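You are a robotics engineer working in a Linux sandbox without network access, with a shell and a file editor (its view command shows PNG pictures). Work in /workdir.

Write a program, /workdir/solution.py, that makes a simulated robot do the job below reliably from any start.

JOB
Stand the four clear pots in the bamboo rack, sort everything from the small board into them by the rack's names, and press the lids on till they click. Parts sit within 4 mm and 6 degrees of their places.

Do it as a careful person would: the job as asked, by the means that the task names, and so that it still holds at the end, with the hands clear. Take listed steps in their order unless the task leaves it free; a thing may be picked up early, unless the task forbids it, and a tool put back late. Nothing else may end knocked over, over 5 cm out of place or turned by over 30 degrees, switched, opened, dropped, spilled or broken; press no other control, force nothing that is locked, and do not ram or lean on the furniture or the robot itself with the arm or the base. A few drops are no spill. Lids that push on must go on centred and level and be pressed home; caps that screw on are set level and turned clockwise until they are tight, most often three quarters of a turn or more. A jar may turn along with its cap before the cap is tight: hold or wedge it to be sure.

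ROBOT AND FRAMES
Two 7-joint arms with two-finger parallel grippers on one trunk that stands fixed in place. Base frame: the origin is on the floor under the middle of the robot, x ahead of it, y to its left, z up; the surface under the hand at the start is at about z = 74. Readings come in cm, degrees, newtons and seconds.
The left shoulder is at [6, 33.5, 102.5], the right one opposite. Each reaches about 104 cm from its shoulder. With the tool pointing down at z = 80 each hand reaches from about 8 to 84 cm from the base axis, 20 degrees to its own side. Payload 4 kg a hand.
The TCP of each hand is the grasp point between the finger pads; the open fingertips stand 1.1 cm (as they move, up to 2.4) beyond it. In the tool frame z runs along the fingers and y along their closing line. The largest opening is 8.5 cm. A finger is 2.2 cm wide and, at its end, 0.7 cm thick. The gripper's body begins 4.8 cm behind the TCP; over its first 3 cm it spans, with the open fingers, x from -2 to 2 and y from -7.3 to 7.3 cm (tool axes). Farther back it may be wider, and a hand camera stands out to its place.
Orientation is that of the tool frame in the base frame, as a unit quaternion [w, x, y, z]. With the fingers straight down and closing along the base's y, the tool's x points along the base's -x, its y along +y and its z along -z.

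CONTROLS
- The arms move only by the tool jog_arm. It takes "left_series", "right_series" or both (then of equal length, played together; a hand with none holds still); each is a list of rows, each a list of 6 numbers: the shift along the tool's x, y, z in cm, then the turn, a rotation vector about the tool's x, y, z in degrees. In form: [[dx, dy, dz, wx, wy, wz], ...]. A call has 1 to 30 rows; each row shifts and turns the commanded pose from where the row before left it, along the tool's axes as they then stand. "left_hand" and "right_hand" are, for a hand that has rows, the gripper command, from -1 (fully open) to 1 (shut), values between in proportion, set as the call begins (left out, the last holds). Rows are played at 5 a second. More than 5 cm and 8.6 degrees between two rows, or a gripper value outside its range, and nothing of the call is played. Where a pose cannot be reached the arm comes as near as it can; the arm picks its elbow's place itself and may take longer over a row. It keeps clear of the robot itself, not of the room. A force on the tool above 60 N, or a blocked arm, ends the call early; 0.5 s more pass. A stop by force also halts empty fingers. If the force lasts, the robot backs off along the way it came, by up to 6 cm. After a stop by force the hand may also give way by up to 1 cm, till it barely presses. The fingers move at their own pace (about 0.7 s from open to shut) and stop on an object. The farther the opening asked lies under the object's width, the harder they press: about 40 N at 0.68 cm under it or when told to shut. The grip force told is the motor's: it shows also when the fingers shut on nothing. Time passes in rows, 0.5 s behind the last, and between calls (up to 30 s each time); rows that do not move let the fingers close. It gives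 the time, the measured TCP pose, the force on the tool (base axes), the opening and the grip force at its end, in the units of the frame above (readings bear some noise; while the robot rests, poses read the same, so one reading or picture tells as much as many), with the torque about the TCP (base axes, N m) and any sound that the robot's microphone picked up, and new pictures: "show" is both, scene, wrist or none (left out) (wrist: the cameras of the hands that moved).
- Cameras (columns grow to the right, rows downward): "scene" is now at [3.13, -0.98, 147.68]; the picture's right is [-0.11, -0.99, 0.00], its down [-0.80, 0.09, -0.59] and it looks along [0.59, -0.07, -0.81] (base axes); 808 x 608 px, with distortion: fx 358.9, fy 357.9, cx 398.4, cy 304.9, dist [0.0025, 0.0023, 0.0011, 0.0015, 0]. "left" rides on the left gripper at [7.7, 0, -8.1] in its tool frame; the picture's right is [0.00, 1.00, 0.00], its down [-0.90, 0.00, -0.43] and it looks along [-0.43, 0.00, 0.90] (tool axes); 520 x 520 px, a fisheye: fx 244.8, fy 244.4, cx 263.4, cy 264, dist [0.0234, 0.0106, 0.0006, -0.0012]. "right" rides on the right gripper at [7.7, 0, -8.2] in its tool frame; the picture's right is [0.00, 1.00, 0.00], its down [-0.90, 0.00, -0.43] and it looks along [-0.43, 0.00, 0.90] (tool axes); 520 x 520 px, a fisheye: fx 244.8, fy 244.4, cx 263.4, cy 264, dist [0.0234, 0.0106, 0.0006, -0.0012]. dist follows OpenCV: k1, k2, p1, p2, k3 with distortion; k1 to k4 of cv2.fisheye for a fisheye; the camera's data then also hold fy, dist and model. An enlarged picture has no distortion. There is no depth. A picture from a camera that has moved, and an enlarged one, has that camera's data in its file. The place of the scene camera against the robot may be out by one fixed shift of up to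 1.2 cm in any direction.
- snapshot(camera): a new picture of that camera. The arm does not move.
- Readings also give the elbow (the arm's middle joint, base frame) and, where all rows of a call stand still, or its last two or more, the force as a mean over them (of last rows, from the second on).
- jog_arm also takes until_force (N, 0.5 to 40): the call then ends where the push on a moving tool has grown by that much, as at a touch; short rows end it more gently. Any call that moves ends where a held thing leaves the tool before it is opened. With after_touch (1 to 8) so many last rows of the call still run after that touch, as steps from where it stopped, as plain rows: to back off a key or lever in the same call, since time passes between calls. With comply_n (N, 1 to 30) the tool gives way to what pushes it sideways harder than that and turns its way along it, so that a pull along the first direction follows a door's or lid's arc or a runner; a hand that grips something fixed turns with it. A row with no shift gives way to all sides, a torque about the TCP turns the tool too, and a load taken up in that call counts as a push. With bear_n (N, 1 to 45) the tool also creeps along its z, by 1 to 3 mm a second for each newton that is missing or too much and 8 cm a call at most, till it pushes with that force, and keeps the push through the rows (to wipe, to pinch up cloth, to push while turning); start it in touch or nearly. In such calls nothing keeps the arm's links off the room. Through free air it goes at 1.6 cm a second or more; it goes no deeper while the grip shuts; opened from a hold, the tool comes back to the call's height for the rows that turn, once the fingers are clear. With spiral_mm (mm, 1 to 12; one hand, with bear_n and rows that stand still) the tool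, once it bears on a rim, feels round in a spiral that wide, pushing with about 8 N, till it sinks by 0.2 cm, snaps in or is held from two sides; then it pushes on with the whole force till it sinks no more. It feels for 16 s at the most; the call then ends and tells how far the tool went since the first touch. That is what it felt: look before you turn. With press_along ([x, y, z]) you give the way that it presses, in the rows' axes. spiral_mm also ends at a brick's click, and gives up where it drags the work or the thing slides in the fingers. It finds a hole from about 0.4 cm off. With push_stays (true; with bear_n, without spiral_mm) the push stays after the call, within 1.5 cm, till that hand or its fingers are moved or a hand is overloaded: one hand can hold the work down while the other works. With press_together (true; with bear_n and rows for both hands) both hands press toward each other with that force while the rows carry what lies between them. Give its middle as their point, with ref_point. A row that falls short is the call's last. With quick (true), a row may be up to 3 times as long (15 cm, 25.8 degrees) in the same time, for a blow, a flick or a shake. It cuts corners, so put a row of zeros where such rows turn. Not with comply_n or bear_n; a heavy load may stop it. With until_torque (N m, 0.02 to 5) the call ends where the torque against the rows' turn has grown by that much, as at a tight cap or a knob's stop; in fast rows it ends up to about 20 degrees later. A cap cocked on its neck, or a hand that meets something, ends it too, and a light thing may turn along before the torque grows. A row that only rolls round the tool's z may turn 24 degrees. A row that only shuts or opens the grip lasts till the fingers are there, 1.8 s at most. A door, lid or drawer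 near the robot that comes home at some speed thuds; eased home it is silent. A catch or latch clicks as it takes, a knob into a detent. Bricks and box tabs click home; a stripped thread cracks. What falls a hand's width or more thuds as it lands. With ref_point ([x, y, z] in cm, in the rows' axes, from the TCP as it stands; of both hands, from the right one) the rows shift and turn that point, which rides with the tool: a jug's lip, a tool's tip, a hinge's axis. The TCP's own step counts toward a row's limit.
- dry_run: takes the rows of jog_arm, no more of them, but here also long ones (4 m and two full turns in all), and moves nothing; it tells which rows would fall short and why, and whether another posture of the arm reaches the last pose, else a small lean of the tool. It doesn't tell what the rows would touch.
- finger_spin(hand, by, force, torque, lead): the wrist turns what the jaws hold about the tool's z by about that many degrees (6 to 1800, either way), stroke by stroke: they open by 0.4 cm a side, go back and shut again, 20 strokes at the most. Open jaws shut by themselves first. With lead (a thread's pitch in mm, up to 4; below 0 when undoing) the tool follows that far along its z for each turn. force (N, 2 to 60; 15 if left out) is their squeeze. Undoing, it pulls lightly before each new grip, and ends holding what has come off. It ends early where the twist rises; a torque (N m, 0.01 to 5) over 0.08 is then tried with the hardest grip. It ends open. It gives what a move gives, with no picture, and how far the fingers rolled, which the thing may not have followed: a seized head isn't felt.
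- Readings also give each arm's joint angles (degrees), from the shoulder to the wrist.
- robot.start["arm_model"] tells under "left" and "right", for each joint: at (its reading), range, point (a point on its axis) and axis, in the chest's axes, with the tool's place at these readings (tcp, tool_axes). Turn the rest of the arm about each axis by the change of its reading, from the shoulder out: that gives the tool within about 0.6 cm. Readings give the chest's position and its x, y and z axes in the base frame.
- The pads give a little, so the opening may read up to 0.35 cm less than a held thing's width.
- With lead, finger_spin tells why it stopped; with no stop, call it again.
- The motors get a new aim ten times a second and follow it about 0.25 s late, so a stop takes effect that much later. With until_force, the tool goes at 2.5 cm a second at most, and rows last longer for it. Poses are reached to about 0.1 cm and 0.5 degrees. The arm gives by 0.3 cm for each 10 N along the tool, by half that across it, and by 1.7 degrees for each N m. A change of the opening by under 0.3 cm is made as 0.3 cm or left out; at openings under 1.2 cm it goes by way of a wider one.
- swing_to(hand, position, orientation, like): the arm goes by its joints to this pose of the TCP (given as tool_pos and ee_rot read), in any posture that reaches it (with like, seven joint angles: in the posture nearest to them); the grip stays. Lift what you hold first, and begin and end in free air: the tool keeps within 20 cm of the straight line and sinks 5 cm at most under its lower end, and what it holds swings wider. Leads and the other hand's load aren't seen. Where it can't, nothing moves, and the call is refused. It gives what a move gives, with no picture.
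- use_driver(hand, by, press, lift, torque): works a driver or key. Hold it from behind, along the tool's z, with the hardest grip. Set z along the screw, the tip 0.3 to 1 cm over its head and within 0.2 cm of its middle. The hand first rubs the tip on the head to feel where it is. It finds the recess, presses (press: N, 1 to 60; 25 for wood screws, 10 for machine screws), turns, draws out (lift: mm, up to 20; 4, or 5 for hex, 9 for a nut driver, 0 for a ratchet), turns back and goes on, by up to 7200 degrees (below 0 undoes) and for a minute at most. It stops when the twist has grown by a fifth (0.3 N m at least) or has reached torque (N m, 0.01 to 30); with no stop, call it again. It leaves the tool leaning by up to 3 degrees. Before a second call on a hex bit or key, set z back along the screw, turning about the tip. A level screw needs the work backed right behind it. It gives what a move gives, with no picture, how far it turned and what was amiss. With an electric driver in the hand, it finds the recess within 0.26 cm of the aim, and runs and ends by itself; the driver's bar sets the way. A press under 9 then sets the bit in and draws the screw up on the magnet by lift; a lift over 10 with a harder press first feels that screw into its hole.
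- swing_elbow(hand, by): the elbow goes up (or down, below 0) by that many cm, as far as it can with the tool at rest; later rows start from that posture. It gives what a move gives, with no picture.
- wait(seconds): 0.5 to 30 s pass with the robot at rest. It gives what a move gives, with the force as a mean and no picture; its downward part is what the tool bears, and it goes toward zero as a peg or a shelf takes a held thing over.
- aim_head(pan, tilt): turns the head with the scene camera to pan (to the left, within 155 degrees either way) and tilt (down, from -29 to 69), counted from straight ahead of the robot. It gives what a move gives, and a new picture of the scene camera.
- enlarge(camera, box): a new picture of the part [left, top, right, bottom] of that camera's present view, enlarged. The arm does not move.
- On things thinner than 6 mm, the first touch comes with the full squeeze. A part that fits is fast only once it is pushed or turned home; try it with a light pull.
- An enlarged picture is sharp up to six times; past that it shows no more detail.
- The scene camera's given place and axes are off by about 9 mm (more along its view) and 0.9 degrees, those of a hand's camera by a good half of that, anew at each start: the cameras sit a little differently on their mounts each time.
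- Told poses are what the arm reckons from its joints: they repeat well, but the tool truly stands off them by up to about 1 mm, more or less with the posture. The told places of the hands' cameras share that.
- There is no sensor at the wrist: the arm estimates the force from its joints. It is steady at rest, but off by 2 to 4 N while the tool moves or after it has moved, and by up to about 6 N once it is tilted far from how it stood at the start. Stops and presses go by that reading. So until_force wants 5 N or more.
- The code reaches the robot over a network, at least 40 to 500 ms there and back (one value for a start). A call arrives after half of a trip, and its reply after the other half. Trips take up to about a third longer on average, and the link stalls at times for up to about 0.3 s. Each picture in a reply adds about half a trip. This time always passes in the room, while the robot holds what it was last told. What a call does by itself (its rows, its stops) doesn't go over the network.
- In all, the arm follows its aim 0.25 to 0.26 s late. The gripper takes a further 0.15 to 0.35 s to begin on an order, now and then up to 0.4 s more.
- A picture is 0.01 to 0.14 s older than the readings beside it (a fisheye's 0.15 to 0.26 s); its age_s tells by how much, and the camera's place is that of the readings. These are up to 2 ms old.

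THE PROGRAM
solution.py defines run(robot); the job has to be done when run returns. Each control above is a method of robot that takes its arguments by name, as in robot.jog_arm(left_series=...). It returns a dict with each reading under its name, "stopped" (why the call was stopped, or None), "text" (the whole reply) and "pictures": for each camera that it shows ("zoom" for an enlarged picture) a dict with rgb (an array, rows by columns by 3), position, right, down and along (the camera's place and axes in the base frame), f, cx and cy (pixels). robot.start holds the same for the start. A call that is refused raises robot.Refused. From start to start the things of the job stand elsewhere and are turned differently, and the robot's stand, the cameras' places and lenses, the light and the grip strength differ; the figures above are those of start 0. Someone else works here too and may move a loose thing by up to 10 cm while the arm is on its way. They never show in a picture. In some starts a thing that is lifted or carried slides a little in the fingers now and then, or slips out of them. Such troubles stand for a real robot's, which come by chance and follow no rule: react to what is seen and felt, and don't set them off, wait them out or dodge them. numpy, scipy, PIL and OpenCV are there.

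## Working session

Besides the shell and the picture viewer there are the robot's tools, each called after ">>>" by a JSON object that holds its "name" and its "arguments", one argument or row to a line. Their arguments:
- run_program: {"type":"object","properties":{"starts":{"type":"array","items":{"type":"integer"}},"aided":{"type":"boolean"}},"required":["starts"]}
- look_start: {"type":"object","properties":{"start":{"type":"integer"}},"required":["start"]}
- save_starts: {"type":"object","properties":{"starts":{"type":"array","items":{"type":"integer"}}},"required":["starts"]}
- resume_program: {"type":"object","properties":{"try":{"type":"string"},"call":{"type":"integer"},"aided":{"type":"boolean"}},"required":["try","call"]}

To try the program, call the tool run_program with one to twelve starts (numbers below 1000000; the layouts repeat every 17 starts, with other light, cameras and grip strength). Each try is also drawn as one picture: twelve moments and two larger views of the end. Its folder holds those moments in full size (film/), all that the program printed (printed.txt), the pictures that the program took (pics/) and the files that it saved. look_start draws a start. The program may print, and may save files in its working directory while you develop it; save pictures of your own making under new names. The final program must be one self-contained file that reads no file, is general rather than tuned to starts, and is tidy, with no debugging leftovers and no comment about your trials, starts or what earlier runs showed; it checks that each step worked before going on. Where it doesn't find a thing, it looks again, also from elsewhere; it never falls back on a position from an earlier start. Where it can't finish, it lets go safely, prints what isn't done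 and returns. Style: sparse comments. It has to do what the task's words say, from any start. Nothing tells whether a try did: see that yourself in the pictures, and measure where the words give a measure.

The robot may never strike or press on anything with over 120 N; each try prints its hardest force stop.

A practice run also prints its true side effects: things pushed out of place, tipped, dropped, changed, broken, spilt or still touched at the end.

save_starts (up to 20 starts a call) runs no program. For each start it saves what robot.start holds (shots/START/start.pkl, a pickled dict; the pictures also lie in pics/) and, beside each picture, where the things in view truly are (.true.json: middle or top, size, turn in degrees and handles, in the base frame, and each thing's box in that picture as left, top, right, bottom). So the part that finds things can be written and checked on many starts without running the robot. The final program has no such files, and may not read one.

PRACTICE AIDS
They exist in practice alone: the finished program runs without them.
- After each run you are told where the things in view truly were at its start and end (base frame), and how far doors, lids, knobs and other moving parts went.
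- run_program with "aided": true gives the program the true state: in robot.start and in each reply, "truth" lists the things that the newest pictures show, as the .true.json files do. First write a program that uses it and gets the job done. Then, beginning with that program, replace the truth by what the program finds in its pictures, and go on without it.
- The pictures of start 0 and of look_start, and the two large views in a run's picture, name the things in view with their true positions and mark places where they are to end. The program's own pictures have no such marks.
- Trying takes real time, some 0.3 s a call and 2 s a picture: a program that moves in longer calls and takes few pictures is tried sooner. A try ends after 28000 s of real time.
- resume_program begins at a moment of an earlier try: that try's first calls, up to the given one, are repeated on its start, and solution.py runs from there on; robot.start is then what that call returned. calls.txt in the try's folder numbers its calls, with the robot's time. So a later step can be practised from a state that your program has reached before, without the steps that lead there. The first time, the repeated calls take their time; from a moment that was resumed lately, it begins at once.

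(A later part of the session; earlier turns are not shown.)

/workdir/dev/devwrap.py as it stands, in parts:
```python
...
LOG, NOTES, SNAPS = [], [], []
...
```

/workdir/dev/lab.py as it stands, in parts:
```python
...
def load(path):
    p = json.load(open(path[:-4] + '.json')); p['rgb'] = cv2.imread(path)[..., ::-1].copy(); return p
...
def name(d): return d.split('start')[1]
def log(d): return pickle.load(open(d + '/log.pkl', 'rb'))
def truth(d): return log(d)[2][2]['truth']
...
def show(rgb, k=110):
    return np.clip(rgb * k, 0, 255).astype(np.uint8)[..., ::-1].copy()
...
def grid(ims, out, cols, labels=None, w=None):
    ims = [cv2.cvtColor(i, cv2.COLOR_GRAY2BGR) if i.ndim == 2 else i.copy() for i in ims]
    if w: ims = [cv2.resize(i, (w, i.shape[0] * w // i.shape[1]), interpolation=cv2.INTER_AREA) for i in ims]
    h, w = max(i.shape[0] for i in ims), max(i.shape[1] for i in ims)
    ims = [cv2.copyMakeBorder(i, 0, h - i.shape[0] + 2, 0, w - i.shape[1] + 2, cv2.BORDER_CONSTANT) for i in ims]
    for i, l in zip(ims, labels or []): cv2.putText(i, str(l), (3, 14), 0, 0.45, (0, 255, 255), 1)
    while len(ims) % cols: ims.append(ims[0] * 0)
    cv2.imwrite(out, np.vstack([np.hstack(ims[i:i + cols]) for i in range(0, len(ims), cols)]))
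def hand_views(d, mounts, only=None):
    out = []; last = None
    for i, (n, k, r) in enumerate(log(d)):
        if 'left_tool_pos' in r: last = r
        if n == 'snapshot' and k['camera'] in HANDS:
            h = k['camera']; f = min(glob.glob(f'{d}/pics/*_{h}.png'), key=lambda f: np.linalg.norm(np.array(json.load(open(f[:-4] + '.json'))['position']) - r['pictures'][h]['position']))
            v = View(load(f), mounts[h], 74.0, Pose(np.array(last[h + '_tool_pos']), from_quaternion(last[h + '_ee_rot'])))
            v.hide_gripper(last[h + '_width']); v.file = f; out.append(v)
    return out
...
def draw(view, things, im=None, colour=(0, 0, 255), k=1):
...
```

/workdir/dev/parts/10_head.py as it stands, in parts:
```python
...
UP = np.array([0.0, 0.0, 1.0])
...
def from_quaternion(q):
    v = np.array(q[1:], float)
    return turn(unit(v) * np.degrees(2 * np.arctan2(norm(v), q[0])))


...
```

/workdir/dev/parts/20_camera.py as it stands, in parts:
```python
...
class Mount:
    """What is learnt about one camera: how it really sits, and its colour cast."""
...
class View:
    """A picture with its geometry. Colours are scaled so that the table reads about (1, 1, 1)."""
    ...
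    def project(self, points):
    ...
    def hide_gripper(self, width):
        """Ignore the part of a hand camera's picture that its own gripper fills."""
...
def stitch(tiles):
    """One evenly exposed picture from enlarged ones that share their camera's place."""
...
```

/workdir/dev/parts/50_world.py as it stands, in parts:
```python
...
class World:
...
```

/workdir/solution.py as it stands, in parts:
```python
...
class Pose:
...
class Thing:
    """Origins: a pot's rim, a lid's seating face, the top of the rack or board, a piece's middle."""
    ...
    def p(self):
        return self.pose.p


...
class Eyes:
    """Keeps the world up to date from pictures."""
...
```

View /workdir/runs/014_start0/film.png

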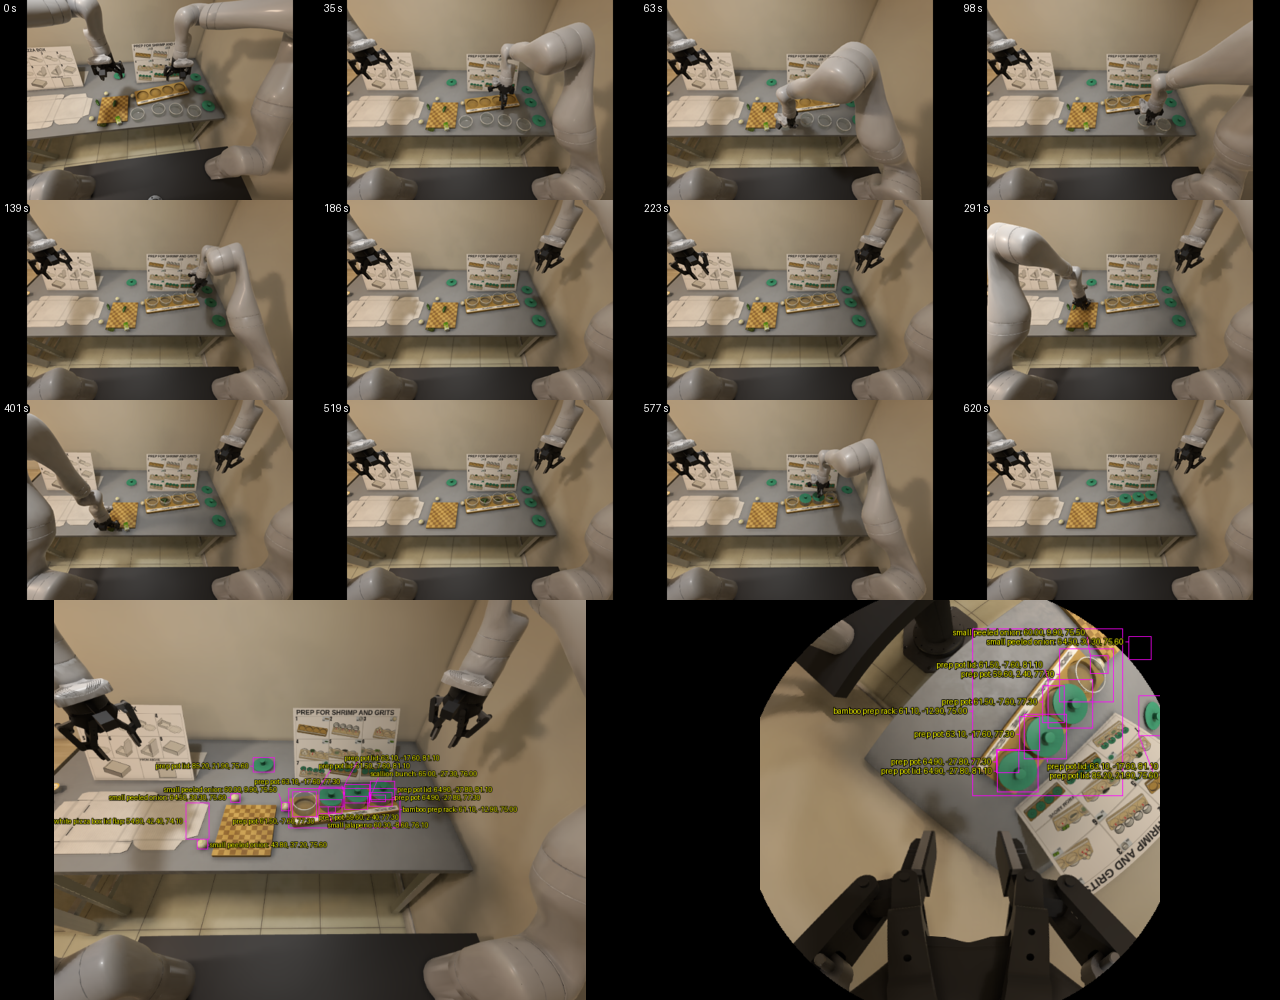

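```bash
cd /workdir/dev && python - <<'EOF'
from lab import *
d='/workdir/runs/014_start0/pics/'
fs='149_left 169_left 191_left 220_left 225_left 244_left 270_right 275_right 288_right 293_right 306_right 316_right'.split()
grid([cv2.imread(d+f+'.png') for f in fs],'m0.png',4,fs,w=480)
EOF
```

```text
(no output)
```

View /workdir/dev/m0.png

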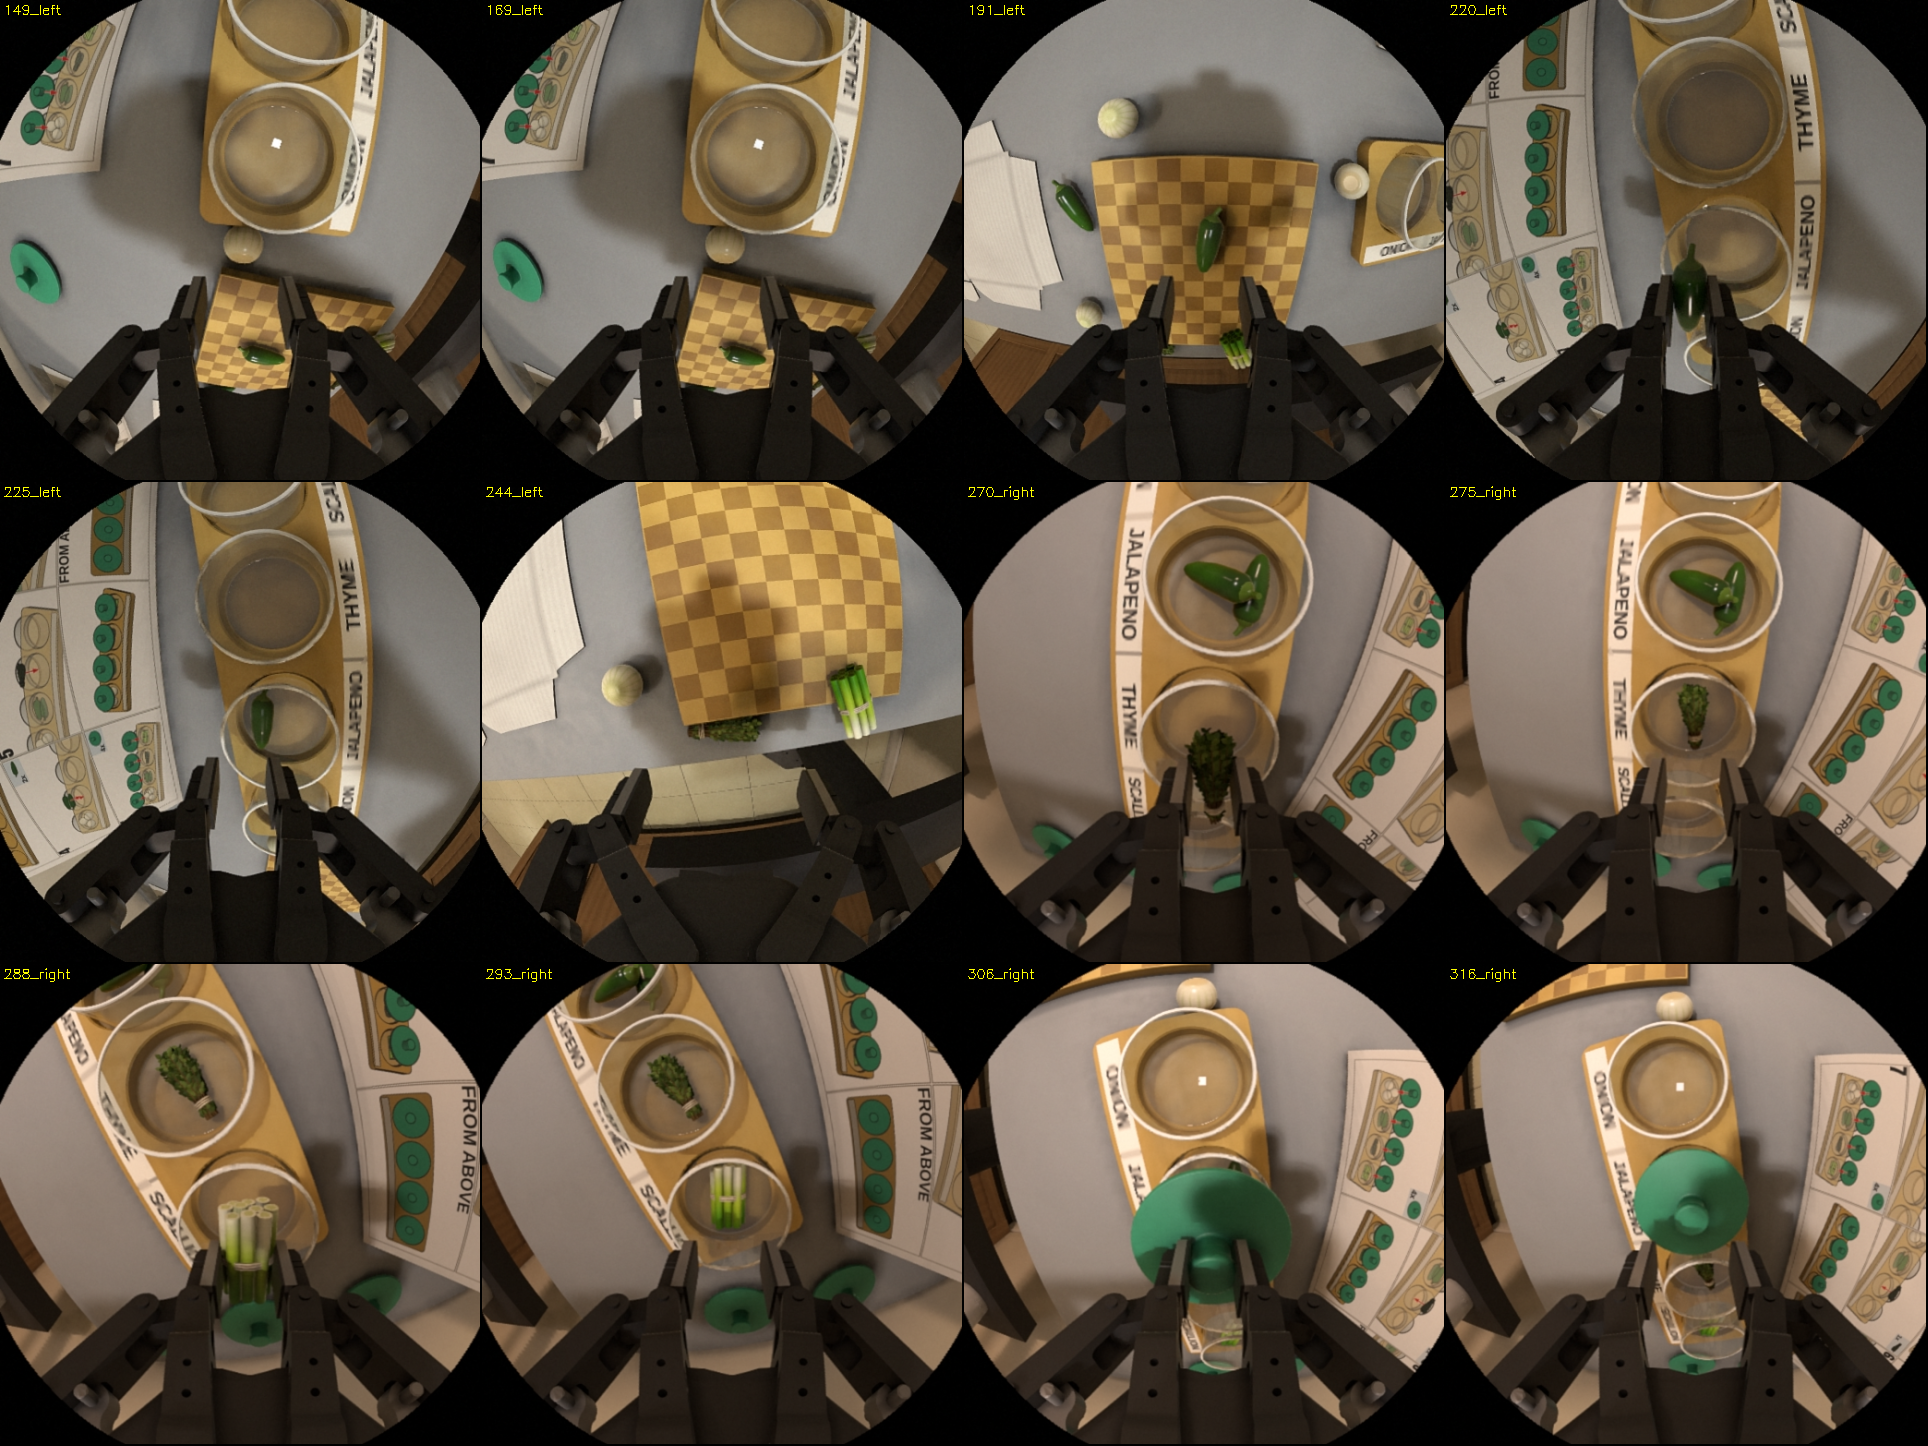

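```bash
cd /workdir/dev && cat > oracle.py <<'EOF'


# ======================= dev only: truth stands in for the close look at onions
def _truth_onions():
    r = next(r for n, k, r in LOG[::-1] if r and r.get('pictures'))
    return [Thing('onion', Pose(np.array(t['centre']))) for t in r['truth'] if 'onion' in t['name']]
_find_pieces = Eyes.find_pieces
def _oracle_pieces(self, view, area, z):
    out = _find_pieces(self, view, area, z)
    if view.fisheye:
        out = [p for p in out if p.kind != 'onion'] + [o for o in _truth_onions() if area[0][0] < o.p[0] < area[0][1] and area[1][0] < o.p[1] < area[1][1]]
    return out
Eyes.find_pieces = _oracle_pieces
EOF
cat parts/*.py devwrap.py oracle.py > ../solution.py
```

```text
(no output)
```

>>> {"name": "run_program", "arguments": {
  "starts": [17,18,28,29],
  "aided": true
}}

```text
start 17: the program ran to its end; ended at 1016 s after 469 calls; force stops 0; side effects: none; picture: runs/015_start17/film.png
truly, at the start (base frame, cm): bamboo prep rack middle [60.9, -12.9, 75.0], turned -80.0 degrees; prep pot middle [42.0, 6.4, 76.7], turned -80.0 degrees; prep pot middle [44.5, -7.8, 76.7], turned -178.0 degrees; prep pot middle [43.0, -19.6, 76.7], turned 93.0 degrees; prep pot middle [40.0, -31.6, 76.7], turned 3.0 degrees; small peeled onion middle [64.5, 30.3, 75.6], turned 104.0 degrees; small peeled onion middle [43.8, 37.2, 75.6], turned 28.0 degrees; small peeled onion middle [60.0, 9.9, 75.5], turned 70.0 degrees; small jalapeno middle [57.0, 35.8, 75.1], turned -157.0 degrees; small jalapeno middle [54.0, 22.7, 76.4], turned 123.0 degrees; thyme bunch middle [38.4, 29.8, 74.9], turned -142.0 degrees; scallion bunch middle [39.8, 19.2, 76.4], turned -26.0 degrees; prep pot lid middle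 [45.3, -45.3, 75.6], turned -107.0 degrees; prep pot lid middle [61.9, -44.3, 75.6], turned 74.0 degrees; prep pot lid middle [76.1, -45.3, 75.6], turned 167.0 degrees; prep pot lid middle [85.2, 21.9, 75.6], turned -103.0 degrees
truly, at the end (base frame, cm): bamboo prep rack middle [61.2, -7.5, 75.0], turned -80.0 degrees; prep pot middle [42.6, 3.8, 76.7], turned 158.0 degrees; prep pot middle [61.5, -2.2, 77.3], turned 174.0 degrees; prep pot middle [63.2, -12.4, 77.3], turned 93.0 degrees; prep pot middle [64.9, -22.5, 77.3], turned -48.0 degrees; small peeled onion middle [40.6, 2.7, 76.0], turned 26.0 degrees; small jalapeno middle [59.4, -2.0, 75.8], turned 48.0 degrees; small jalapeno middle [62.4, -3.5, 76.0], turned 164.0 degrees; thyme bunch middle [63.2, -12.5, 75.9], turned -135.0 degrees; scallion bunch middle [64.9, -23.0, 76.2], turned 36.0 degrees; prep pot lid middle [44.7, -7.9, 75.7], turned -160.0 degrees; prep pot lid middle [63.9, -20.4, 81.6], turned 25.0 degrees; prep pot lid middle [42.6, -20.0, 75.7], turned 127.0 degrees; prep pot lid middle [42.6, 3.8, 80.5], turned 97.0 degrees; white pizza box lid flap middle [54.8, 42.4, 74.1], turned to 0.0 degrees (shut 90.0, open 0.0); white pizza box lid middle [54.8, 53.5, 74.1], turned to 0.0 degrees (shut 90.0, open 0.0)
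truly, parts that move: white pizza box lid flap turns from 90 (shut) to 0 (open) degrees: 0 at the start, 0 to 0 on the way, 0 at the end; white pizza box lid turns from 90 (shut) to 0 (open) degrees: 0 at the start, 0 to 0 on the way, 0 at the end; white pizza box right lid wing turns from 90 (shut) to 0 (open) degrees: 0 at the start, 0 to 0 on the way, 0 at the end
Trying again: the pot is not where it was seen.
Trying again: the lid did not click home.
Trying again: the lid is not where it was seen.
Trying again: the lid does not come down on its pot.
Trying again: the lid did not click home.
Trying again: the lid did not click home.
Trying again: the lid is not where it was seen.
Trying again: the lid does not come down on its pot.
Trying again: the lid is not where it was seen.
Trying again: the lid is not where it was seen.
Trying again: the lid is not where it was seen.
Trying again: the lid is not where it was seen.
Trying again: the lid is not where it was seen.
Not done: [('lid', 1), ('lid', 2), ('lid', 3)]
calls 469 t=1014.0 real 1052s cpu 167s

start 18: the program ran to its end; ended at 644 s after 369 calls; force stops 0; side effects: none; picture: runs/015_start18/film.png
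truly, at the start (base frame, cm): bamboo prep rack middle [65.5, -5.8, 75.0], turned -90.0 degrees; prep pot middle [50.8, 9.6, 76.7], turned -91.0 degrees; prep pot middle [50.8, -2.2, 76.7], turned -94.0 degrees; prep pot middle [48.7, -14.0, 76.7], turned -89.0 degrees; prep pot middle [47.0, -26.3, 76.7], turned -96.0 degrees; small peeled onion middle [63.7, 43.2, 75.6], turned 97.0 degrees; small peeled onion middle [68.1, 28.3, 75.6], turned 58.0 degrees; small peeled onion middle [75.3, 20.8, 75.6], turned -78.0 degrees; small jalapeno middle [54.6, 42.8, 75.0], turned -39.0 degrees; small jalapeno middle [55.4, 23.4, 76.4], turned 37.0 degrees; thyme bunch middle [68.0, 36.3, 74.9], turned 23.0 degrees; scallion bunch middle [48.7, 23.5, 76.4], turned -128.0 degrees; prep pot lid middle [48.2, -39.7, 75.6], turned -117.0 degrees; prep pot lid middle [63.1, -40.3, 75.6], turned -97.0 degrees; prep pot lid middle [85.9, -38.1, 75.6], turned 98.0 degrees; prep pot lid middle [88.5, 30.1, 75.6], turned 171.0 degrees
truly, at the end (base frame, cm): bamboo prep rack middle [65.6, -5.8, 75.0], turned -90.0 degrees; prep pot middle [66.7, 9.4, 77.3], turned -64.0 degrees; prep pot middle [66.6, -0.6, 77.3], turned 153.0 degrees; prep pot middle [66.9, -10.9, 77.3], turned -119.0 degrees; prep pot middle [66.8, -21.1, 77.3], turned -105.0 degrees; small peeled onion middle [63.7, 43.2, 75.6], turned 97.0 degrees; small peeled onion middle [68.1, 28.3, 75.6], turned 58.0 degrees; small peeled onion middle [51.0, 5.6, 75.6], turned -33.0 degrees; small jalapeno middle [51.0, 46.6, 75.1], turned 178.0 degrees; small jalapeno middle [67.1, -0.7, 75.7], turned 56.0 degrees; thyme bunch middle [66.6, -11.1, 75.9], turned -47.0 degrees; scallion bunch middle [66.9, -20.8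, 76.0], turned -149.0 degrees; prep pot lid middle [66.9, -10.9, 81.1], turned -49.0 degrees; prep pot lid middle [66.8, -21.1, 81.1], turned -137.0 degrees; prep pot lid middle [66.6, -0.6, 81.1], turned 179.0 degrees; prep pot lid middle [88.5, 30.1, 75.6], turned 171.0 degrees
Trying again: the pot does not line up.
Trying again: the pot does not line up.
Trying again: the pot does not line up.
Trying again: the pot is not where it was seen.
Trying again: no further pot is in sight.
Trying again: no further pot is in sight.
Trying again: no further pot is in sight.
Trying again: no further pot is in sight.
Trying again: the jalapeno slipped out of the fingers.
Trying again: the scallion slipped out of the fingers.
Not done: [('pot', 0), ('onion', 0), ('lid', 0)]
calls 369 t=644.0 real 757s cpu 121s

start 28: the program ran to its end; ended at 820 s after 466 calls; force stops 0; side effects: none; picture: runs/015_start28/film.png
truly, at the start (base frame, cm): bamboo prep rack middle [57.6, -12.7, 75.0], turned -92.0 degrees; prep pot middle [43.5, 6.2, 76.7], turned -90.0 degrees; prep pot middle [42.2, -6.8, 76.7], turned -88.0 degrees; prep pot middle [43.5, -18.2, 76.7], turned -90.0 degrees; prep pot middle [40.9, -30.0, 76.7], turned -23.0 degrees; small peeled onion middle [66.1, 36.0, 75.6], turned -51.0 degrees; small peeled onion middle [59.2, 30.8, 77.0], turned -16.0 degrees; small peeled onion middle [69.3, 6.2, 75.6], turned 93.0 degrees; small jalapeno middle [54.8, 37.9, 74.8], turned -115.0 degrees; small jalapeno middle [54.2, 11.4, 75.1], turned -45.0 degrees; thyme bunch middle [43.3, 35.5, 75.5], turned 14.0 degrees; scallion bunch middle [42.9, 18.1, 76.4], turned -128.0 degrees; prep pot lid middle [42.2, -45.8, 75.6], turned 121.0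 degrees; prep pot lid middle [55.6, -42.2, 75.6], turned -85.0 degrees; prep pot lid middle [69.0, -44.0, 75.6], turned -38.0 degrees; prep pot lid middle [70.3, 18.3, 75.6], turned -129.0 degrees
truly, at the end (base frame, cm): bamboo prep rack middle [57.8, -12.6, 75.0], turned -93.0 degrees; prep pot middle [42.8, 6.0, 76.7], turned -168.0 degrees; prep pot middle [42.8, -6.0, 76.7], turned 153.0 degrees; prep pot middle [43.0, -17.8, 76.7], turned -10.0 degrees; prep pot middle [53.0, 21.8, 78.1], turned 175.0 degrees; small peeled onion middle [66.1, 36.0, 75.6], turned -51.0 degrees; small peeled onion middle [59.2, 30.8, 77.0], turned -16.0 degrees; small peeled onion middle [69.3, 6.2, 75.6], turned 93.0 degrees; small jalapeno middle [54.8, 37.9, 74.8], turned -115.0 degrees; small jalapeno middle [54.2, 11.4, 75.1], turned -45.0 degrees; thyme bunch middle [43.3, 35.5, 75.5], turned 14.0 degrees; scallion bunch middle [42.9, 18.1, 76.4], turned -128.0 degrees; prep pot lid middle [42.2, -45.8, 75.6], turned 121.0 degrees; prep pot lid middle [55.6, -42.2, 75.6], turned -85.0 degrees; prep pot lid middle [69.0, -44.0, 75.6], turned -38.0 degrees; prep pot lid middle [70.3, 18.3, 75.6], turned -129.0 degrees
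Trying again: the pot does not go into its well.
Trying again: the pot does not go into its well.
Trying again: the pot does not go into its well.
Trying again: the pot does not go into its well.
Trying again: the pot does not go into its well.
Trying again: the pot does not go into its well.
Trying again: the pot does not go into its well.
Trying again: the pot does not go into its well.
Trying again: the pot does not go into its well.
Trying again: the pot does not go into its well.
Trying again: the pot does not go into its well.
Trying again: the pot does not go into its well.
Trying again: the pot does not line up.
Trying again: the pot does not go into its well.
Trying again: the pot does not go into its well.
Trying again: the pot does not line up.
Not done: [('pot', 0), ('pot', 1), ('pot', 2), ('pot', 3), ('onion', 0), ('jalapeno', 1), ('thyme', 2), ('scallion', 3), ('lid', 0), ('lid', 1), ('lid', 2), ('lid', 3)]
calls 466 t=817.5 real 828s cpu 77s

start 29: the program ran to its end; ended at 574 s after 292 calls; force stops 0; side effects: none; picture: runs/015_start29/film.png
truly, at the start (base frame, cm): bamboo prep rack middle [73.7, -5.0, 75.0], turned -91.0 degrees; prep pot middle [53.0, 11.2, 76.7], turned -86.0 degrees; prep pot middle [55.5, -1.2, 76.7], turned -88.0 degrees; prep pot middle [58.3, -13.7, 76.7], turned 178.0 degrees; prep pot middle [53.5, -28.2, 76.7], turned -83.0 degrees; small peeled onion middle [59.4, 42.0, 75.6], turned -163.0 degrees; small peeled onion middle [63.0, 35.3, 77.0], turned 24.0 degrees; small peeled onion middle [67.9, 21.7, 77.0], turned -10.0 degrees; small jalapeno middle [78.3, 39.4, 75.0], turned -156.0 degrees; small jalapeno middle [60.3, 28.5, 76.4], turned -73.0 degrees; thyme bunch middle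 [50.0, 31.8, 76.3], turned -67.0 degrees; scallion bunch middle [51.1, 22.0, 76.4], turned 174.0 degrees; prep pot lid middle [53.2, -44.2, 75.6], turned -125.0 degrees; prep pot lid middle [68.0, -35.4, 75.6], turned 46.0 degrees; prep pot lid middle [86.9, -37.4, 75.6], turned 26.0 degrees; prep pot lid middle [85.7, 25.6, 75.6], turned 131.0 degrees
truly, at the end (base frame, cm): bamboo prep rack middle [74.3, -4.6, 75.0], turned -90.0 degrees; prep pot middle [75.4, 10.5, 77.3], turned -27.0 degrees; prep pot middle [75.6, 0.5, 77.3], turned -92.0 degrees; prep pot middle [75.4, -9.7, 77.3], turned 122.0 degrees; prep pot middle [75.4, -20.0, 77.3], turned -43.0 degrees; small peeled onion middle [59.4, 42.0, 75.6], turned -163.0 degrees; small peeled onion middle [63.5, 35.4, 77.0], turned 22.0 degrees; small peeled onion middle [50.0, 8.0, 75.6], turned 5.0 degrees; small jalapeno middle [74.4, 1.3, 76.1], turned -159.0 degrees; small jalapeno middle [76.9, 0.1, 76.0], turned -160.0 degrees; thyme bunch middle [74.9, -9.3, 76.0], turned 167.0 degrees; scallion bunch middle [75.3, -19.6, 76.0], turned 165.0 degrees; prep pot lid middle [75.4, -20.0, 81.1], turned -36.0 degrees; prep pot lid middle [75.6, 0.5, 81.1], turned 66.0 degrees; prep pot lid middle [75.4, -9.7, 81.1], turned 76.0 degrees; prep pot lid middle [85.7, 25.6, 75.6], turned 131.0 degrees
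Trying again: the pot is not where it was seen.
Trying again: no further pot is in sight.
Trying again: no further pot is in sight.
Trying again: no further pot is in sight.
Trying again: no further pot is in sight.
Trying again: there is no way to take the pot.
Trying again: no further pot is in sight.
Trying again: no further pot is in sight.
Trying again: no further pot is in sight.
Not done: [('pot', 0), ('pot', 1), ('onion', 0), ('lid', 0)]
calls 292 t=572.1 real 636s cpu 81s
```

```bash
cd /workdir/runs/015_start28; grep -v '^\[[0-9]*\] survey' notes.txt | cut -c1-260 | head -24; grep survey notes.txt | sed -n 2p | cut -c1-700
```

```text
[26] learn_cameras () ->  {'scene': array([ 0.37, -2.93,  2.24, -2.7 , -0.69,  0.82]), 'left': array([-0.64,  0.33,  0.74, -0.02,  1.69,  0.01]), 'right': array([ 0.78,  0.39, -0.07,  0.22, -1.31, -0.58])}
[30] choose (pot@[43.87  6.51 78.08]tilt0, [[59.39  2.6  78.68  0.  ]]) -> (right, <c0.0 [40.83  3.47 77.78]y-45 o2.3>) 
[32] locate (pot@[43.87  6.51 78.08]tilt0) ->  pot@[43.58  6.4  79.15]tilt1 err[0.08 0.2 ] z76.7 t0
[32] choose (pot@[43.58  6.4  79.15]tilt1, [[59.39  2.6  78.68  0.  ]], (right)) -> (right, <c0.0 [40.53  3.36 78.91]y-45 o2.3>) 
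[34] feel ([40.53  3.36 78.91]y-45) -> -0.03 at [40.57  3.38 78.88]y-45 w2.32 gf0 F[-0.2  0.9  0.2] 
[38] carry (right, [[59.39  2.6  78.68  0.  ]]) -> [55.42  1.5  78.68]y-75r1p0 at [55.32  1.51 81.44]y-75r1p0 w0.53 gf38 F[ 0.5  0.4 -2.3]  j[ 45.  52.  21.  71. -19.  59.  83.]
[39] check_grip (load(pot [0.03 4.12 0.08])) ->  pot@[59.44  2.78 81.9 ]tilt4 err[0.14 0.18] z79.1 t2
[39] find_seat (0, load(pot [ 0.13  4.32 -0.35])) -> [59.24  2.48 78.68] rack err[-0.02 -0.07] z75.0 t0 pot err[-0.06 -0.12] z79.1 t2
[41] check_grip (load(pot [ 0.13  4.32 -0.35])) ->  pot@[59.3   2.54 81.55]tilt2 err[-0.    0.14] z78.7 t2
[41] find_seat (0, load(pot [ 0.08  4.36 -0.38])) -> [59.52  2.42 78.68] rack err[ 0.18 -0.12] z75.0 t0 pot err[0.22 0.02] z78.7 t2
[43] check_grip (load(pot [ 0.08  4.36 -0.38])) ->  pot@[59.55  2.4  81.54]tilt0 err[-0.05 -0.  ] z78.7 t2
[43] find_seat (0, load(pot [ 0.05  4.36 -0.38])) -> [59.31  2.49 78.68] rack err[ 0.01 -0.06] z75.0 t0 pot err[-0.29  0.09] z78.7 t2
[45] check_grip (load(pot [ 0.05  4.36 -0.38])) ->  pot@[59.32  2.49 81.45]tilt1 err[ 0.02 -0.01] z78.6 t2
[45] find_seat (0, load(pot [ 0.05  4.38 -0.43])) -> [59.36  2.46 78.68] rack err[ 0.05 -0.09] z75.0 t0 pot err[ 0.06 -0.04] z78.6 t2
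[46] feel ([55.21  1.28 77.42]y-75r6p2) -> 2.06 at [55.22  1.3  79.48]y-75r6p2 w0.53 gf39 F[ 1.   0.8 -0.4] stop
[47] do (pot, 0) SETBACK the pot does not go into its well
[49] carry (right, ..) -> [38.98  4.13 77.37]y-65r6p2 at [38.96  4.06 80.6 ]y-64r6p2 w0.53 gf39 F[-1.4  1.2 -1.2]  j[ 60.  39.  17. 102. -18.  35.  83.]
[50] feel ([38.98  4.13 77.07]y-65r6p2) -> 1.83 at [39.01  4.11 78.9 ]y-64r6p2 w0.53 gf38 F[-0.8  1.2 -1.2] stop
[59] choose (pot@[43.29  6.3  78.08]tilt0, [[59.39  2.61 78.68  0.  ]]) -> (right, <c0.0 [40.25  3.26 77.78]y-45 o2.3>) 
[61] locate (pot@[43.29  6.3  78.08]tilt0) ->  pot@[43.03  6.18 79.13]tilt1 err[0.13 0.18] z76.7 t0
[61] choose (pot@[43.03  6.18 79.13]tilt1, [[59.39  2.61 78.68  0.  ]], (right)) -> (right, <c0.0 [39.98  3.14 78.88]y-45 o2.3>) 
[63] feel ([39.98  3.14 78.88]y-45) -> -0.01 at [39.94  3.22 78.87]y-45 w2.41 gf0 F[-1.1  0.8  0.3] 
[67] carry (right, [[59.39  2.61 78.68  0.  ]]) -> [55.44  1.62 78.7 ]y-75r1p0 at [55.41  1.52 81.47]y-75r1p0 w0.53 gf38 F[ 0.2  0.7 -2.5]  j[ 46.  52.  23.  71. -21.  60.  84.]
[68] check_grip (load(pot [-0.07  4.07  0.1 ])) ->  pot@[59.52  2.71 82.  ]tilt4 err[0.02 0.21] z79.2 t2
[30] survey () -> view table 72.78 rack@[ 57.77 -12.65  74.78]yaw-92 err[0.17 0.05] z75.0 t0; pot@[ 43.98 -18.34  78.08]tilt0 err[ 0.48 -0.14] z76.7 t0; pot@[43.87  6.51 78.08]tilt0 err[0.37 0.31] z76.7 t0; pot@[42.67 -6.72 78.08]tilt0 err[0.47 0.08] z76.7 t0; pot@[ 41.44 -30.39  78.08]tilt0 err[ 0.54 -0.39] z76.7 t0; lid@[69.66 18.5  73.65]tilt4 err[-0.64  0.2 ] z75.6 t0; lid@[ 68.22 -43.34  74.16]tilt4 err[-0.78  0.66] z75.6 t0; lid@[ 55.4  -42.07  74.  ]tilt3 err[-0.2   0.13] z75.6 t0; lid@[ 42.5  -46.45  73.38]tilt0 err[ 0.3  -0.65] z75.6 t0; onion@[58.92 31.1  75.78]yaw0 err[-0.28  0.3 ] z77.0 t0; onion@[68.79  6.4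  74.38]yaw0 err[-0.51  0.2 ] z75.6 t0; onion@[65.61 36.22 74.38]yaw0 err
```

```bash
cd /workdir/runs/015_start17; cut -c1-230 notes.txt | head -60 | grep -v choose
```

```text
[8] survey () -> view table 74.00 rack@[ 59.69 -13.74  76.  ]yaw-81 err[-1.21 -0.84] z75.0 t0; pot@[ 39.14 -32.39  79.3 ]tilt0 err[-0.86 -0.79] z76.7 t0; pot@[ 42.09 -20.4   79.3 ]tilt0 err[-0.91 -0.8 ] z76.7 t0; pot@[43.6  -8.73 
[28] learn_cameras () ->  {'scene': array([-0.48,  0.53, -0.72,  0.88, -0.41, -0.18]), 'left': array([ 0.3 , -0.04, -1.09,  0.42,  0.32, -0.35]), 'right': array([-0.24, -0.4 , -0.36, -0.46,  0.57,  0.03])}
[32] survey () -> view table 74.01 rack@[ 60.74 -12.91  76.01]yaw-80 err[-0.16 -0.01] z75.0 t0; pot@[ 39.89 -31.72  79.31]tilt0 err[-0.11 -0.12] z76.7 t0; pot@[ 42.84 -19.62  79.31]tilt0 err[-0.16 -0.02] z76.7 t0; pot@[44.3  -7.82
[35] locate (pot@[41.79  6.39 79.31]tilt0) SETBACK the pot is not where it was seen
[35] do (pot, 0) SETBACK the pot is not where it was seen
[43] survey () -> view table 74.01 rack@[ 60.74 -12.91  76.01]yaw-80 err[-0.16 -0.01] z75.0 t0; pot@[ 39.89 -31.72  79.31]tilt0 err[-0.11 -0.12] z76.7 t0; pot@[ 42.84 -19.62  79.31]tilt0 err[-0.16 -0.02] z76.7 t0; pot@[44.3  -7.82
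[45] locate (pot@[44.52  5.   79.31]tilt0) ->  pot@[44.73  4.9  79.31]tilt0 err[-0.07 -0.1 ] z76.7 t0
[47] feel ([41.69  1.86 79.01]y-45) -> -0.00 at [41.63  1.95 79.01]y-45 w2.28 gf0 F[1.9 0.  1.6] 
[51] carry (right, [[59.21  2.36 79.91  0.  ]]) -> [55.17  1.38 79.86]y-75r1p-0 at [55.13  1.37 82.75]y-75r1p0 w0.44 gf32 F[-1.  -0.6 -0.1]  j[ 46.  51.  22.  71. -20.  60.  83.]
[52] check_grip (load(pot [-0.1   4.16  0.03])) ->  pot@[59.18  2.5  82.82]tilt1 err[ 0.08 -0.  ] z80.3 t2
[52] find_seat (0, load(pot [0.04 4.2  0.03])) -> [59.35  2.26 79.91] rack err[-0.03 -0.1 ] z75.0 t0 pot err[ 0.25 -0.24] z80.3 t2
[54] check_grip (load(pot [0.04 4.2  0.03])) ->  pot@[59.41  2.21 82.74]tilt1 err[ 0.01 -0.09] z80.2 t2
[54] find_seat (0, load(pot [ 0.06  4.22 -0.05])) -> [59.32  2.27 79.91] rack err[-0.03 -0.09] z75.0 t0 pot err[-0.08 -0.03] z80.2 t2
[55] feel ([55.26  1.16 79.27]y-75r3p2) -> 0.45 at [55.28  1.17 79.72]y-75r3p1 w0.44 gf33 F[-0.2 -0.7  0.8] stop
[58] locate (pot@[59.34  2.29 80.01]tilt1) ->  pot@[59.25  2.32 79.91]tilt0 err[-0.15 -0.08] z77.3 t0
[58] do (pot, 0) ->  
[60] locate (pot@[44.3  -7.82 79.31]tilt0) ->  pot@[44.39 -7.86 79.31]tilt0 err[-0.11 -0.06] z76.7 t0
[62] feel ([40.24 -8.98 79.01]y-75) -> -0.05 at [40.29 -8.91 78.96]y-75 w2.28 gf0 F[0.  0.  0.9] 
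[66] carry (right, [[61.06 -7.77 79.91  0.  ]]) -> [56.96 -8.08 79.82]y-85 at [56.93 -8.16 82.62]y-85r1p-0 w0.44 gf33 F[ 0.6  0.1 -0.1]  j[ 40.  48.  25.  80. -21.  56.  84.]
[67] check_grip (load(pot [-0.04  4.12 -0.02])) ->  pot@[61.04 -7.68 82.65]tilt1 err[-0.06  0.02] z80.2 t2
[67] find_seat (1, load(pot [0.12 4.14 0.06])) -> [60.99 -7.77 79.91] rack err[-0.14 -0.08] z75.0 t0 pot err[-0.11 -0.07] z80.2 t2
[68] feel ([56.88 -8.24 79.44]y-85r2p1) -> 0.26 at [56.9  -8.23 79.7 ]y-85r2p1 w0.44 gf33 F[-0.1 -0.5  4.4] 
[71] locate (pot@[61.02 -7.76 79.81]tilt1) ->  pot@[60.99 -7.81 79.91]tilt0 err[-0.11 -0.01] z77.3 t0
[71] do (pot, 1) ->  
[73] locate (pot@[ 42.84 -19.62  79.31]tilt0) ->  pot@[ 42.85 -19.56  79.31]tilt0 err[-0.15  0.04] z76.7 t0
[75] feel ([ 38.55 -19.56  79.01]y-90) -> -0.01 at [ 38.59 -19.62  79.  ]y-90 w2.28 gf0 F[ 1.  -0.7 -0.5] 
[79] carry (right, [[ 62.7  -17.83  79.91   0.  ]]) -> [ 58.57 -17.82  79.87]y-90 at [ 58.56 -17.83  82.65]y-90r1p0 w0.51 gf33 F[-0.3 -1.4 -0.1]  j[ 30.  45.  25.  84. -22.  54.  91.]
[80] check_grip (load(pot [-0.    4.13  0.02])) ->  pot@[ 62.68 -17.78  82.64]tilt2 err[-0.02  0.02] z80.1 t2
[80] find_seat (2, load(pot [0.05 4.12 0.09])) -> [ 62.66 -17.81  79.91] rack err[-0.18 -0.07] z75.0 t0 pot err[-0.04 -0.01] z80.1 t2
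[82] check_grip (load(pot [0.05 4.12 0.09])) ->  pot@[ 62.71 -17.79  82.77]tilt2 err[-0.09  0.11] z80.2 t4
[82] find_seat (2, load(pot [0.04 4.14 0.07])) -> [ 62.66 -17.85  79.91] rack err[-0.18 -0.11] z75.0 t0 pot err[-0.14  0.05] z80.2 t4
[84] check_grip (load(pot [0.04 4.14 0.07])) ->  pot@[ 62.68 -17.9   82.7 ]tilt0 err[-0.12  0.1 ] z80.2 t2
[84] find_seat (2, load(pot [0.01 4.13 0.08])) -> [ 62.68 -17.82  79.91] rack err[-0.16 -0.08] z75.0 t0 pot err[-0.12  0.18] z80.2 t2
[85] feel ([ 58.54 -17.84  79.47]y-90r2p-1) -> 0.31 at [ 58.57 -17.79  79.78]y-90r2p-1 w0.51 gf34 F[-1.  -0.8  5.3] 
[88] locate (pot@[ 62.68 -17.74  79.86]tilt1) ->  pot@[ 62.68 -17.87  79.91]tilt0 err[-0.12 -0.07] z77.3 t0
[88] do (pot, 2) ->  
[90] locate (pot@[ 39.89 -31.72  79.31]tilt0) ->  pot@[ 39.86 -31.59  79.31]tilt0 err[-0.14  0.01] z76.7 t0
[92] feel ([ 44.16 -31.59  79.01]y-90) -> -0.05 at [ 44.1  -31.58  78.96]y-90 w2.39 gf0 F[-0.3 -0.6  1.3] 
[96] carry (right, [[ 64.36 -27.86  79.91   0.  ]]) -> [ 67.07 -31.07  79.78]y-140 at [ 67.11 -31.01  82.56]y-140 w0.51 gf34 F[ 0.5  0.2 -0.2]  j[ 18.  56.  37.  65. -33.  69.  58.]
[97] check_grip (load(pot [-0.03 -4.2  -0.06])) ->  pot@[ 64.37 -27.68  82.79]tilt3 err[-0.13  0.02] z80.1 t3
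[97] find_seat (3, load(pot [ 0.03 -4.32 -0.16])) -> [ 64.39 -27.87  79.91] rack err[-0.09 -0.05] z75.0 t0 pot err[-0.11 -0.17] z80.1 t3
[99] check_grip (load(pot [ 0.03 -4.32 -0.16])) ->  pot@[ 64.38 -27.92  82.72]tilt0 err[-0.12 -0.12] z80.0 t0
[99] find_seat (3, load(pot [ 0.01 -4.32 -0.14])) -> [ 64.38 -27.9   79.91] rack err[-0.1  -0.08] z75.0 t0 pot err[-0.12 -0.1 ] z80.0 t0
[100] feel ([ 67.14 -31.2   79.1 ]y-140r-4p0) -> 0.48 at [ 67.15 -31.26  79.58]y-140r-4p0 w0.51 gf34 F[-0.1  0.5  1.4] stop
[103] locate (pot@[ 64.44 -27.94  80.  ]tilt0) ->  pot@[ 64.35 -27.92  79.91]tilt0 err[-0.15 -0.02] z77.3 t0
[103] do (pot, 3) ->  
[108] survey () -> view table 74.01 rack@[ 60.74 -12.93  76.01]yaw-80 err[-0.16 -0.03] z75.0 t0; pot@[59.15  2.38 79.91]tilt0 err[-0.25 -0.02] z77.3 t0; pot@[60.95 -7.75 79.91]tilt0 err[-0.15  0.05] z77.3 t0; pot@[ 62.72 -17.84  7
[110] locate (onion@[59.72  9.98 75.61]yaw0) ->  onion@[60.   9.8 75.5]yaw0 err[0. 0.] z75.5 t140
[112] feel ([60.   9.8 77. ]y105) -> -0.06 at [60.01  9.81 76.94]y105 w4.35 gf0 F[ 0.1 -0.3  3.3] 
```

```bash
cd /workdir/dev && cat >> lab.py <<'EOF'
class Run:
    def __init__(s, d):
        s.d = d = d if d.startswith('/') else glob.glob('/workdir/runs/' + d)[0]
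        s.name = os.path.basename(d).replace('_start', 's')
        s.log = pickle.load(open(d + '/log.pkl', 'rb')); s.snaps = [(n, f, pickle.loads(b)) for n, f, b in pickle.load(open(d + '/snaps.pkl', 'rb'))]
        files = {c: sorted(glob.glob(f'{d}/pics/*_{c}.png'), key=lambda f: int(os.path.basename(f).split('_')[0]))[c != 'zoom':] for c in ('left', 'right', 'scene', 'zoom')}
        s.files = {}
        for i, (n, k, r) in enumerate(s.log):
            for c in (r or {}).get('pictures', {}): s.files[i + 1] = (c, files[c].pop(0))
    def last_pic(s, n): return max(i for i in s.files if i <= n)
    def readings(s, n): return next(r for _, _, r in s.log[:n][::-1] if r and 'left_tool_pos' in r)
    def truth(s, n): return s.log[s.last_pic(n) - 1][2].get('truth', [])
    def picture(s, n): return load(s.files[s.last_pic(n)][1])
    def view(s, n, mounts, table=74.0):
        i = s.last_pic(n); c = s.files[i][0]
        if c == 'zoom': return View(stitch([load(s.files[j][1]) for j in (i - 2, i - 1, i)]), mounts['scene'], table)
        r = s.readings(i); v = View(load(s.files[i][1]), mounts[c], table, Pose(np.array(r[c + '_tool_pos']), from_quaternion(r[c + '_ee_rot'])))
        v.hide_gripper(r[c + '_width']); v.hand = c; v.width = r[c + '_width']; return v
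    def state(s, snap):
        n, f, b = snap; w = World(); w.table, w.area = b['table'], b['area']
        for k, p, R in b['things']:
            t = Thing(k, Pose(p, R))
            if k in ('rack', 'board'): setattr(w, k, t)
            elif k == 'sheet': w.sheets.append(t)
            else: w.things.append(t)
        e = Eyes(None, w); e.mounts = {c: Mount(er.copy(), g) for c, (er, g) in b['mounts'].items()}
        return w, e, b['args']
    def each(s, name):
        for snap in s.snaps:
            if snap[1] == name:
                w, e, args = s.state(snap); yield snap[0], w, e, args
def runs(*pats): return [Run(d) for p in pats for d in sorted(glob.glob('/workdir/runs/' + p)) if os.path.exists(d + '/snaps.pkl')]
def crop(v, p, half, k=3, things=(), raw=None):
    im = show(v.rgb) if raw is None else raw
    c = v.project(np.array([p]))[0].round().astype(int)
    im = cv2.resize(im, None, fx=k, fy=k, interpolation=cv2.INTER_CUBIC)
    for ts, col in things: draw(v, ts, im, col, k)
    im = cv2.copyMakeBorder(im, *[half * k] * 4, cv2.BORDER_CONSTANT)
    c = np.clip(c, 0, v.rgb.shape[1::-1])
    return im[c[1] * k:(c[1] + 2 * half) * k, c[0] * k:(c[0] + 2 * half) * k]
EOF
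cat > t10.py <<'EOF'
from lab import *
ims=[];L=[]
for r in runs('015*'):
    for n,w,e,a in list(r.each('find_seat'))[:4:3]:
        v=r.view(n,e.mounts,w.table); t=Thing('pot',v.tool@Pose(a[1][1],a[1][2]))
        ims.append(crop(v,t.p-2*UP,115,2)); L.append(f'{r.name} {n}')
grid(ims,'m0.png',4,L)
EOF
python t10.py
```

```text
(no output)
```

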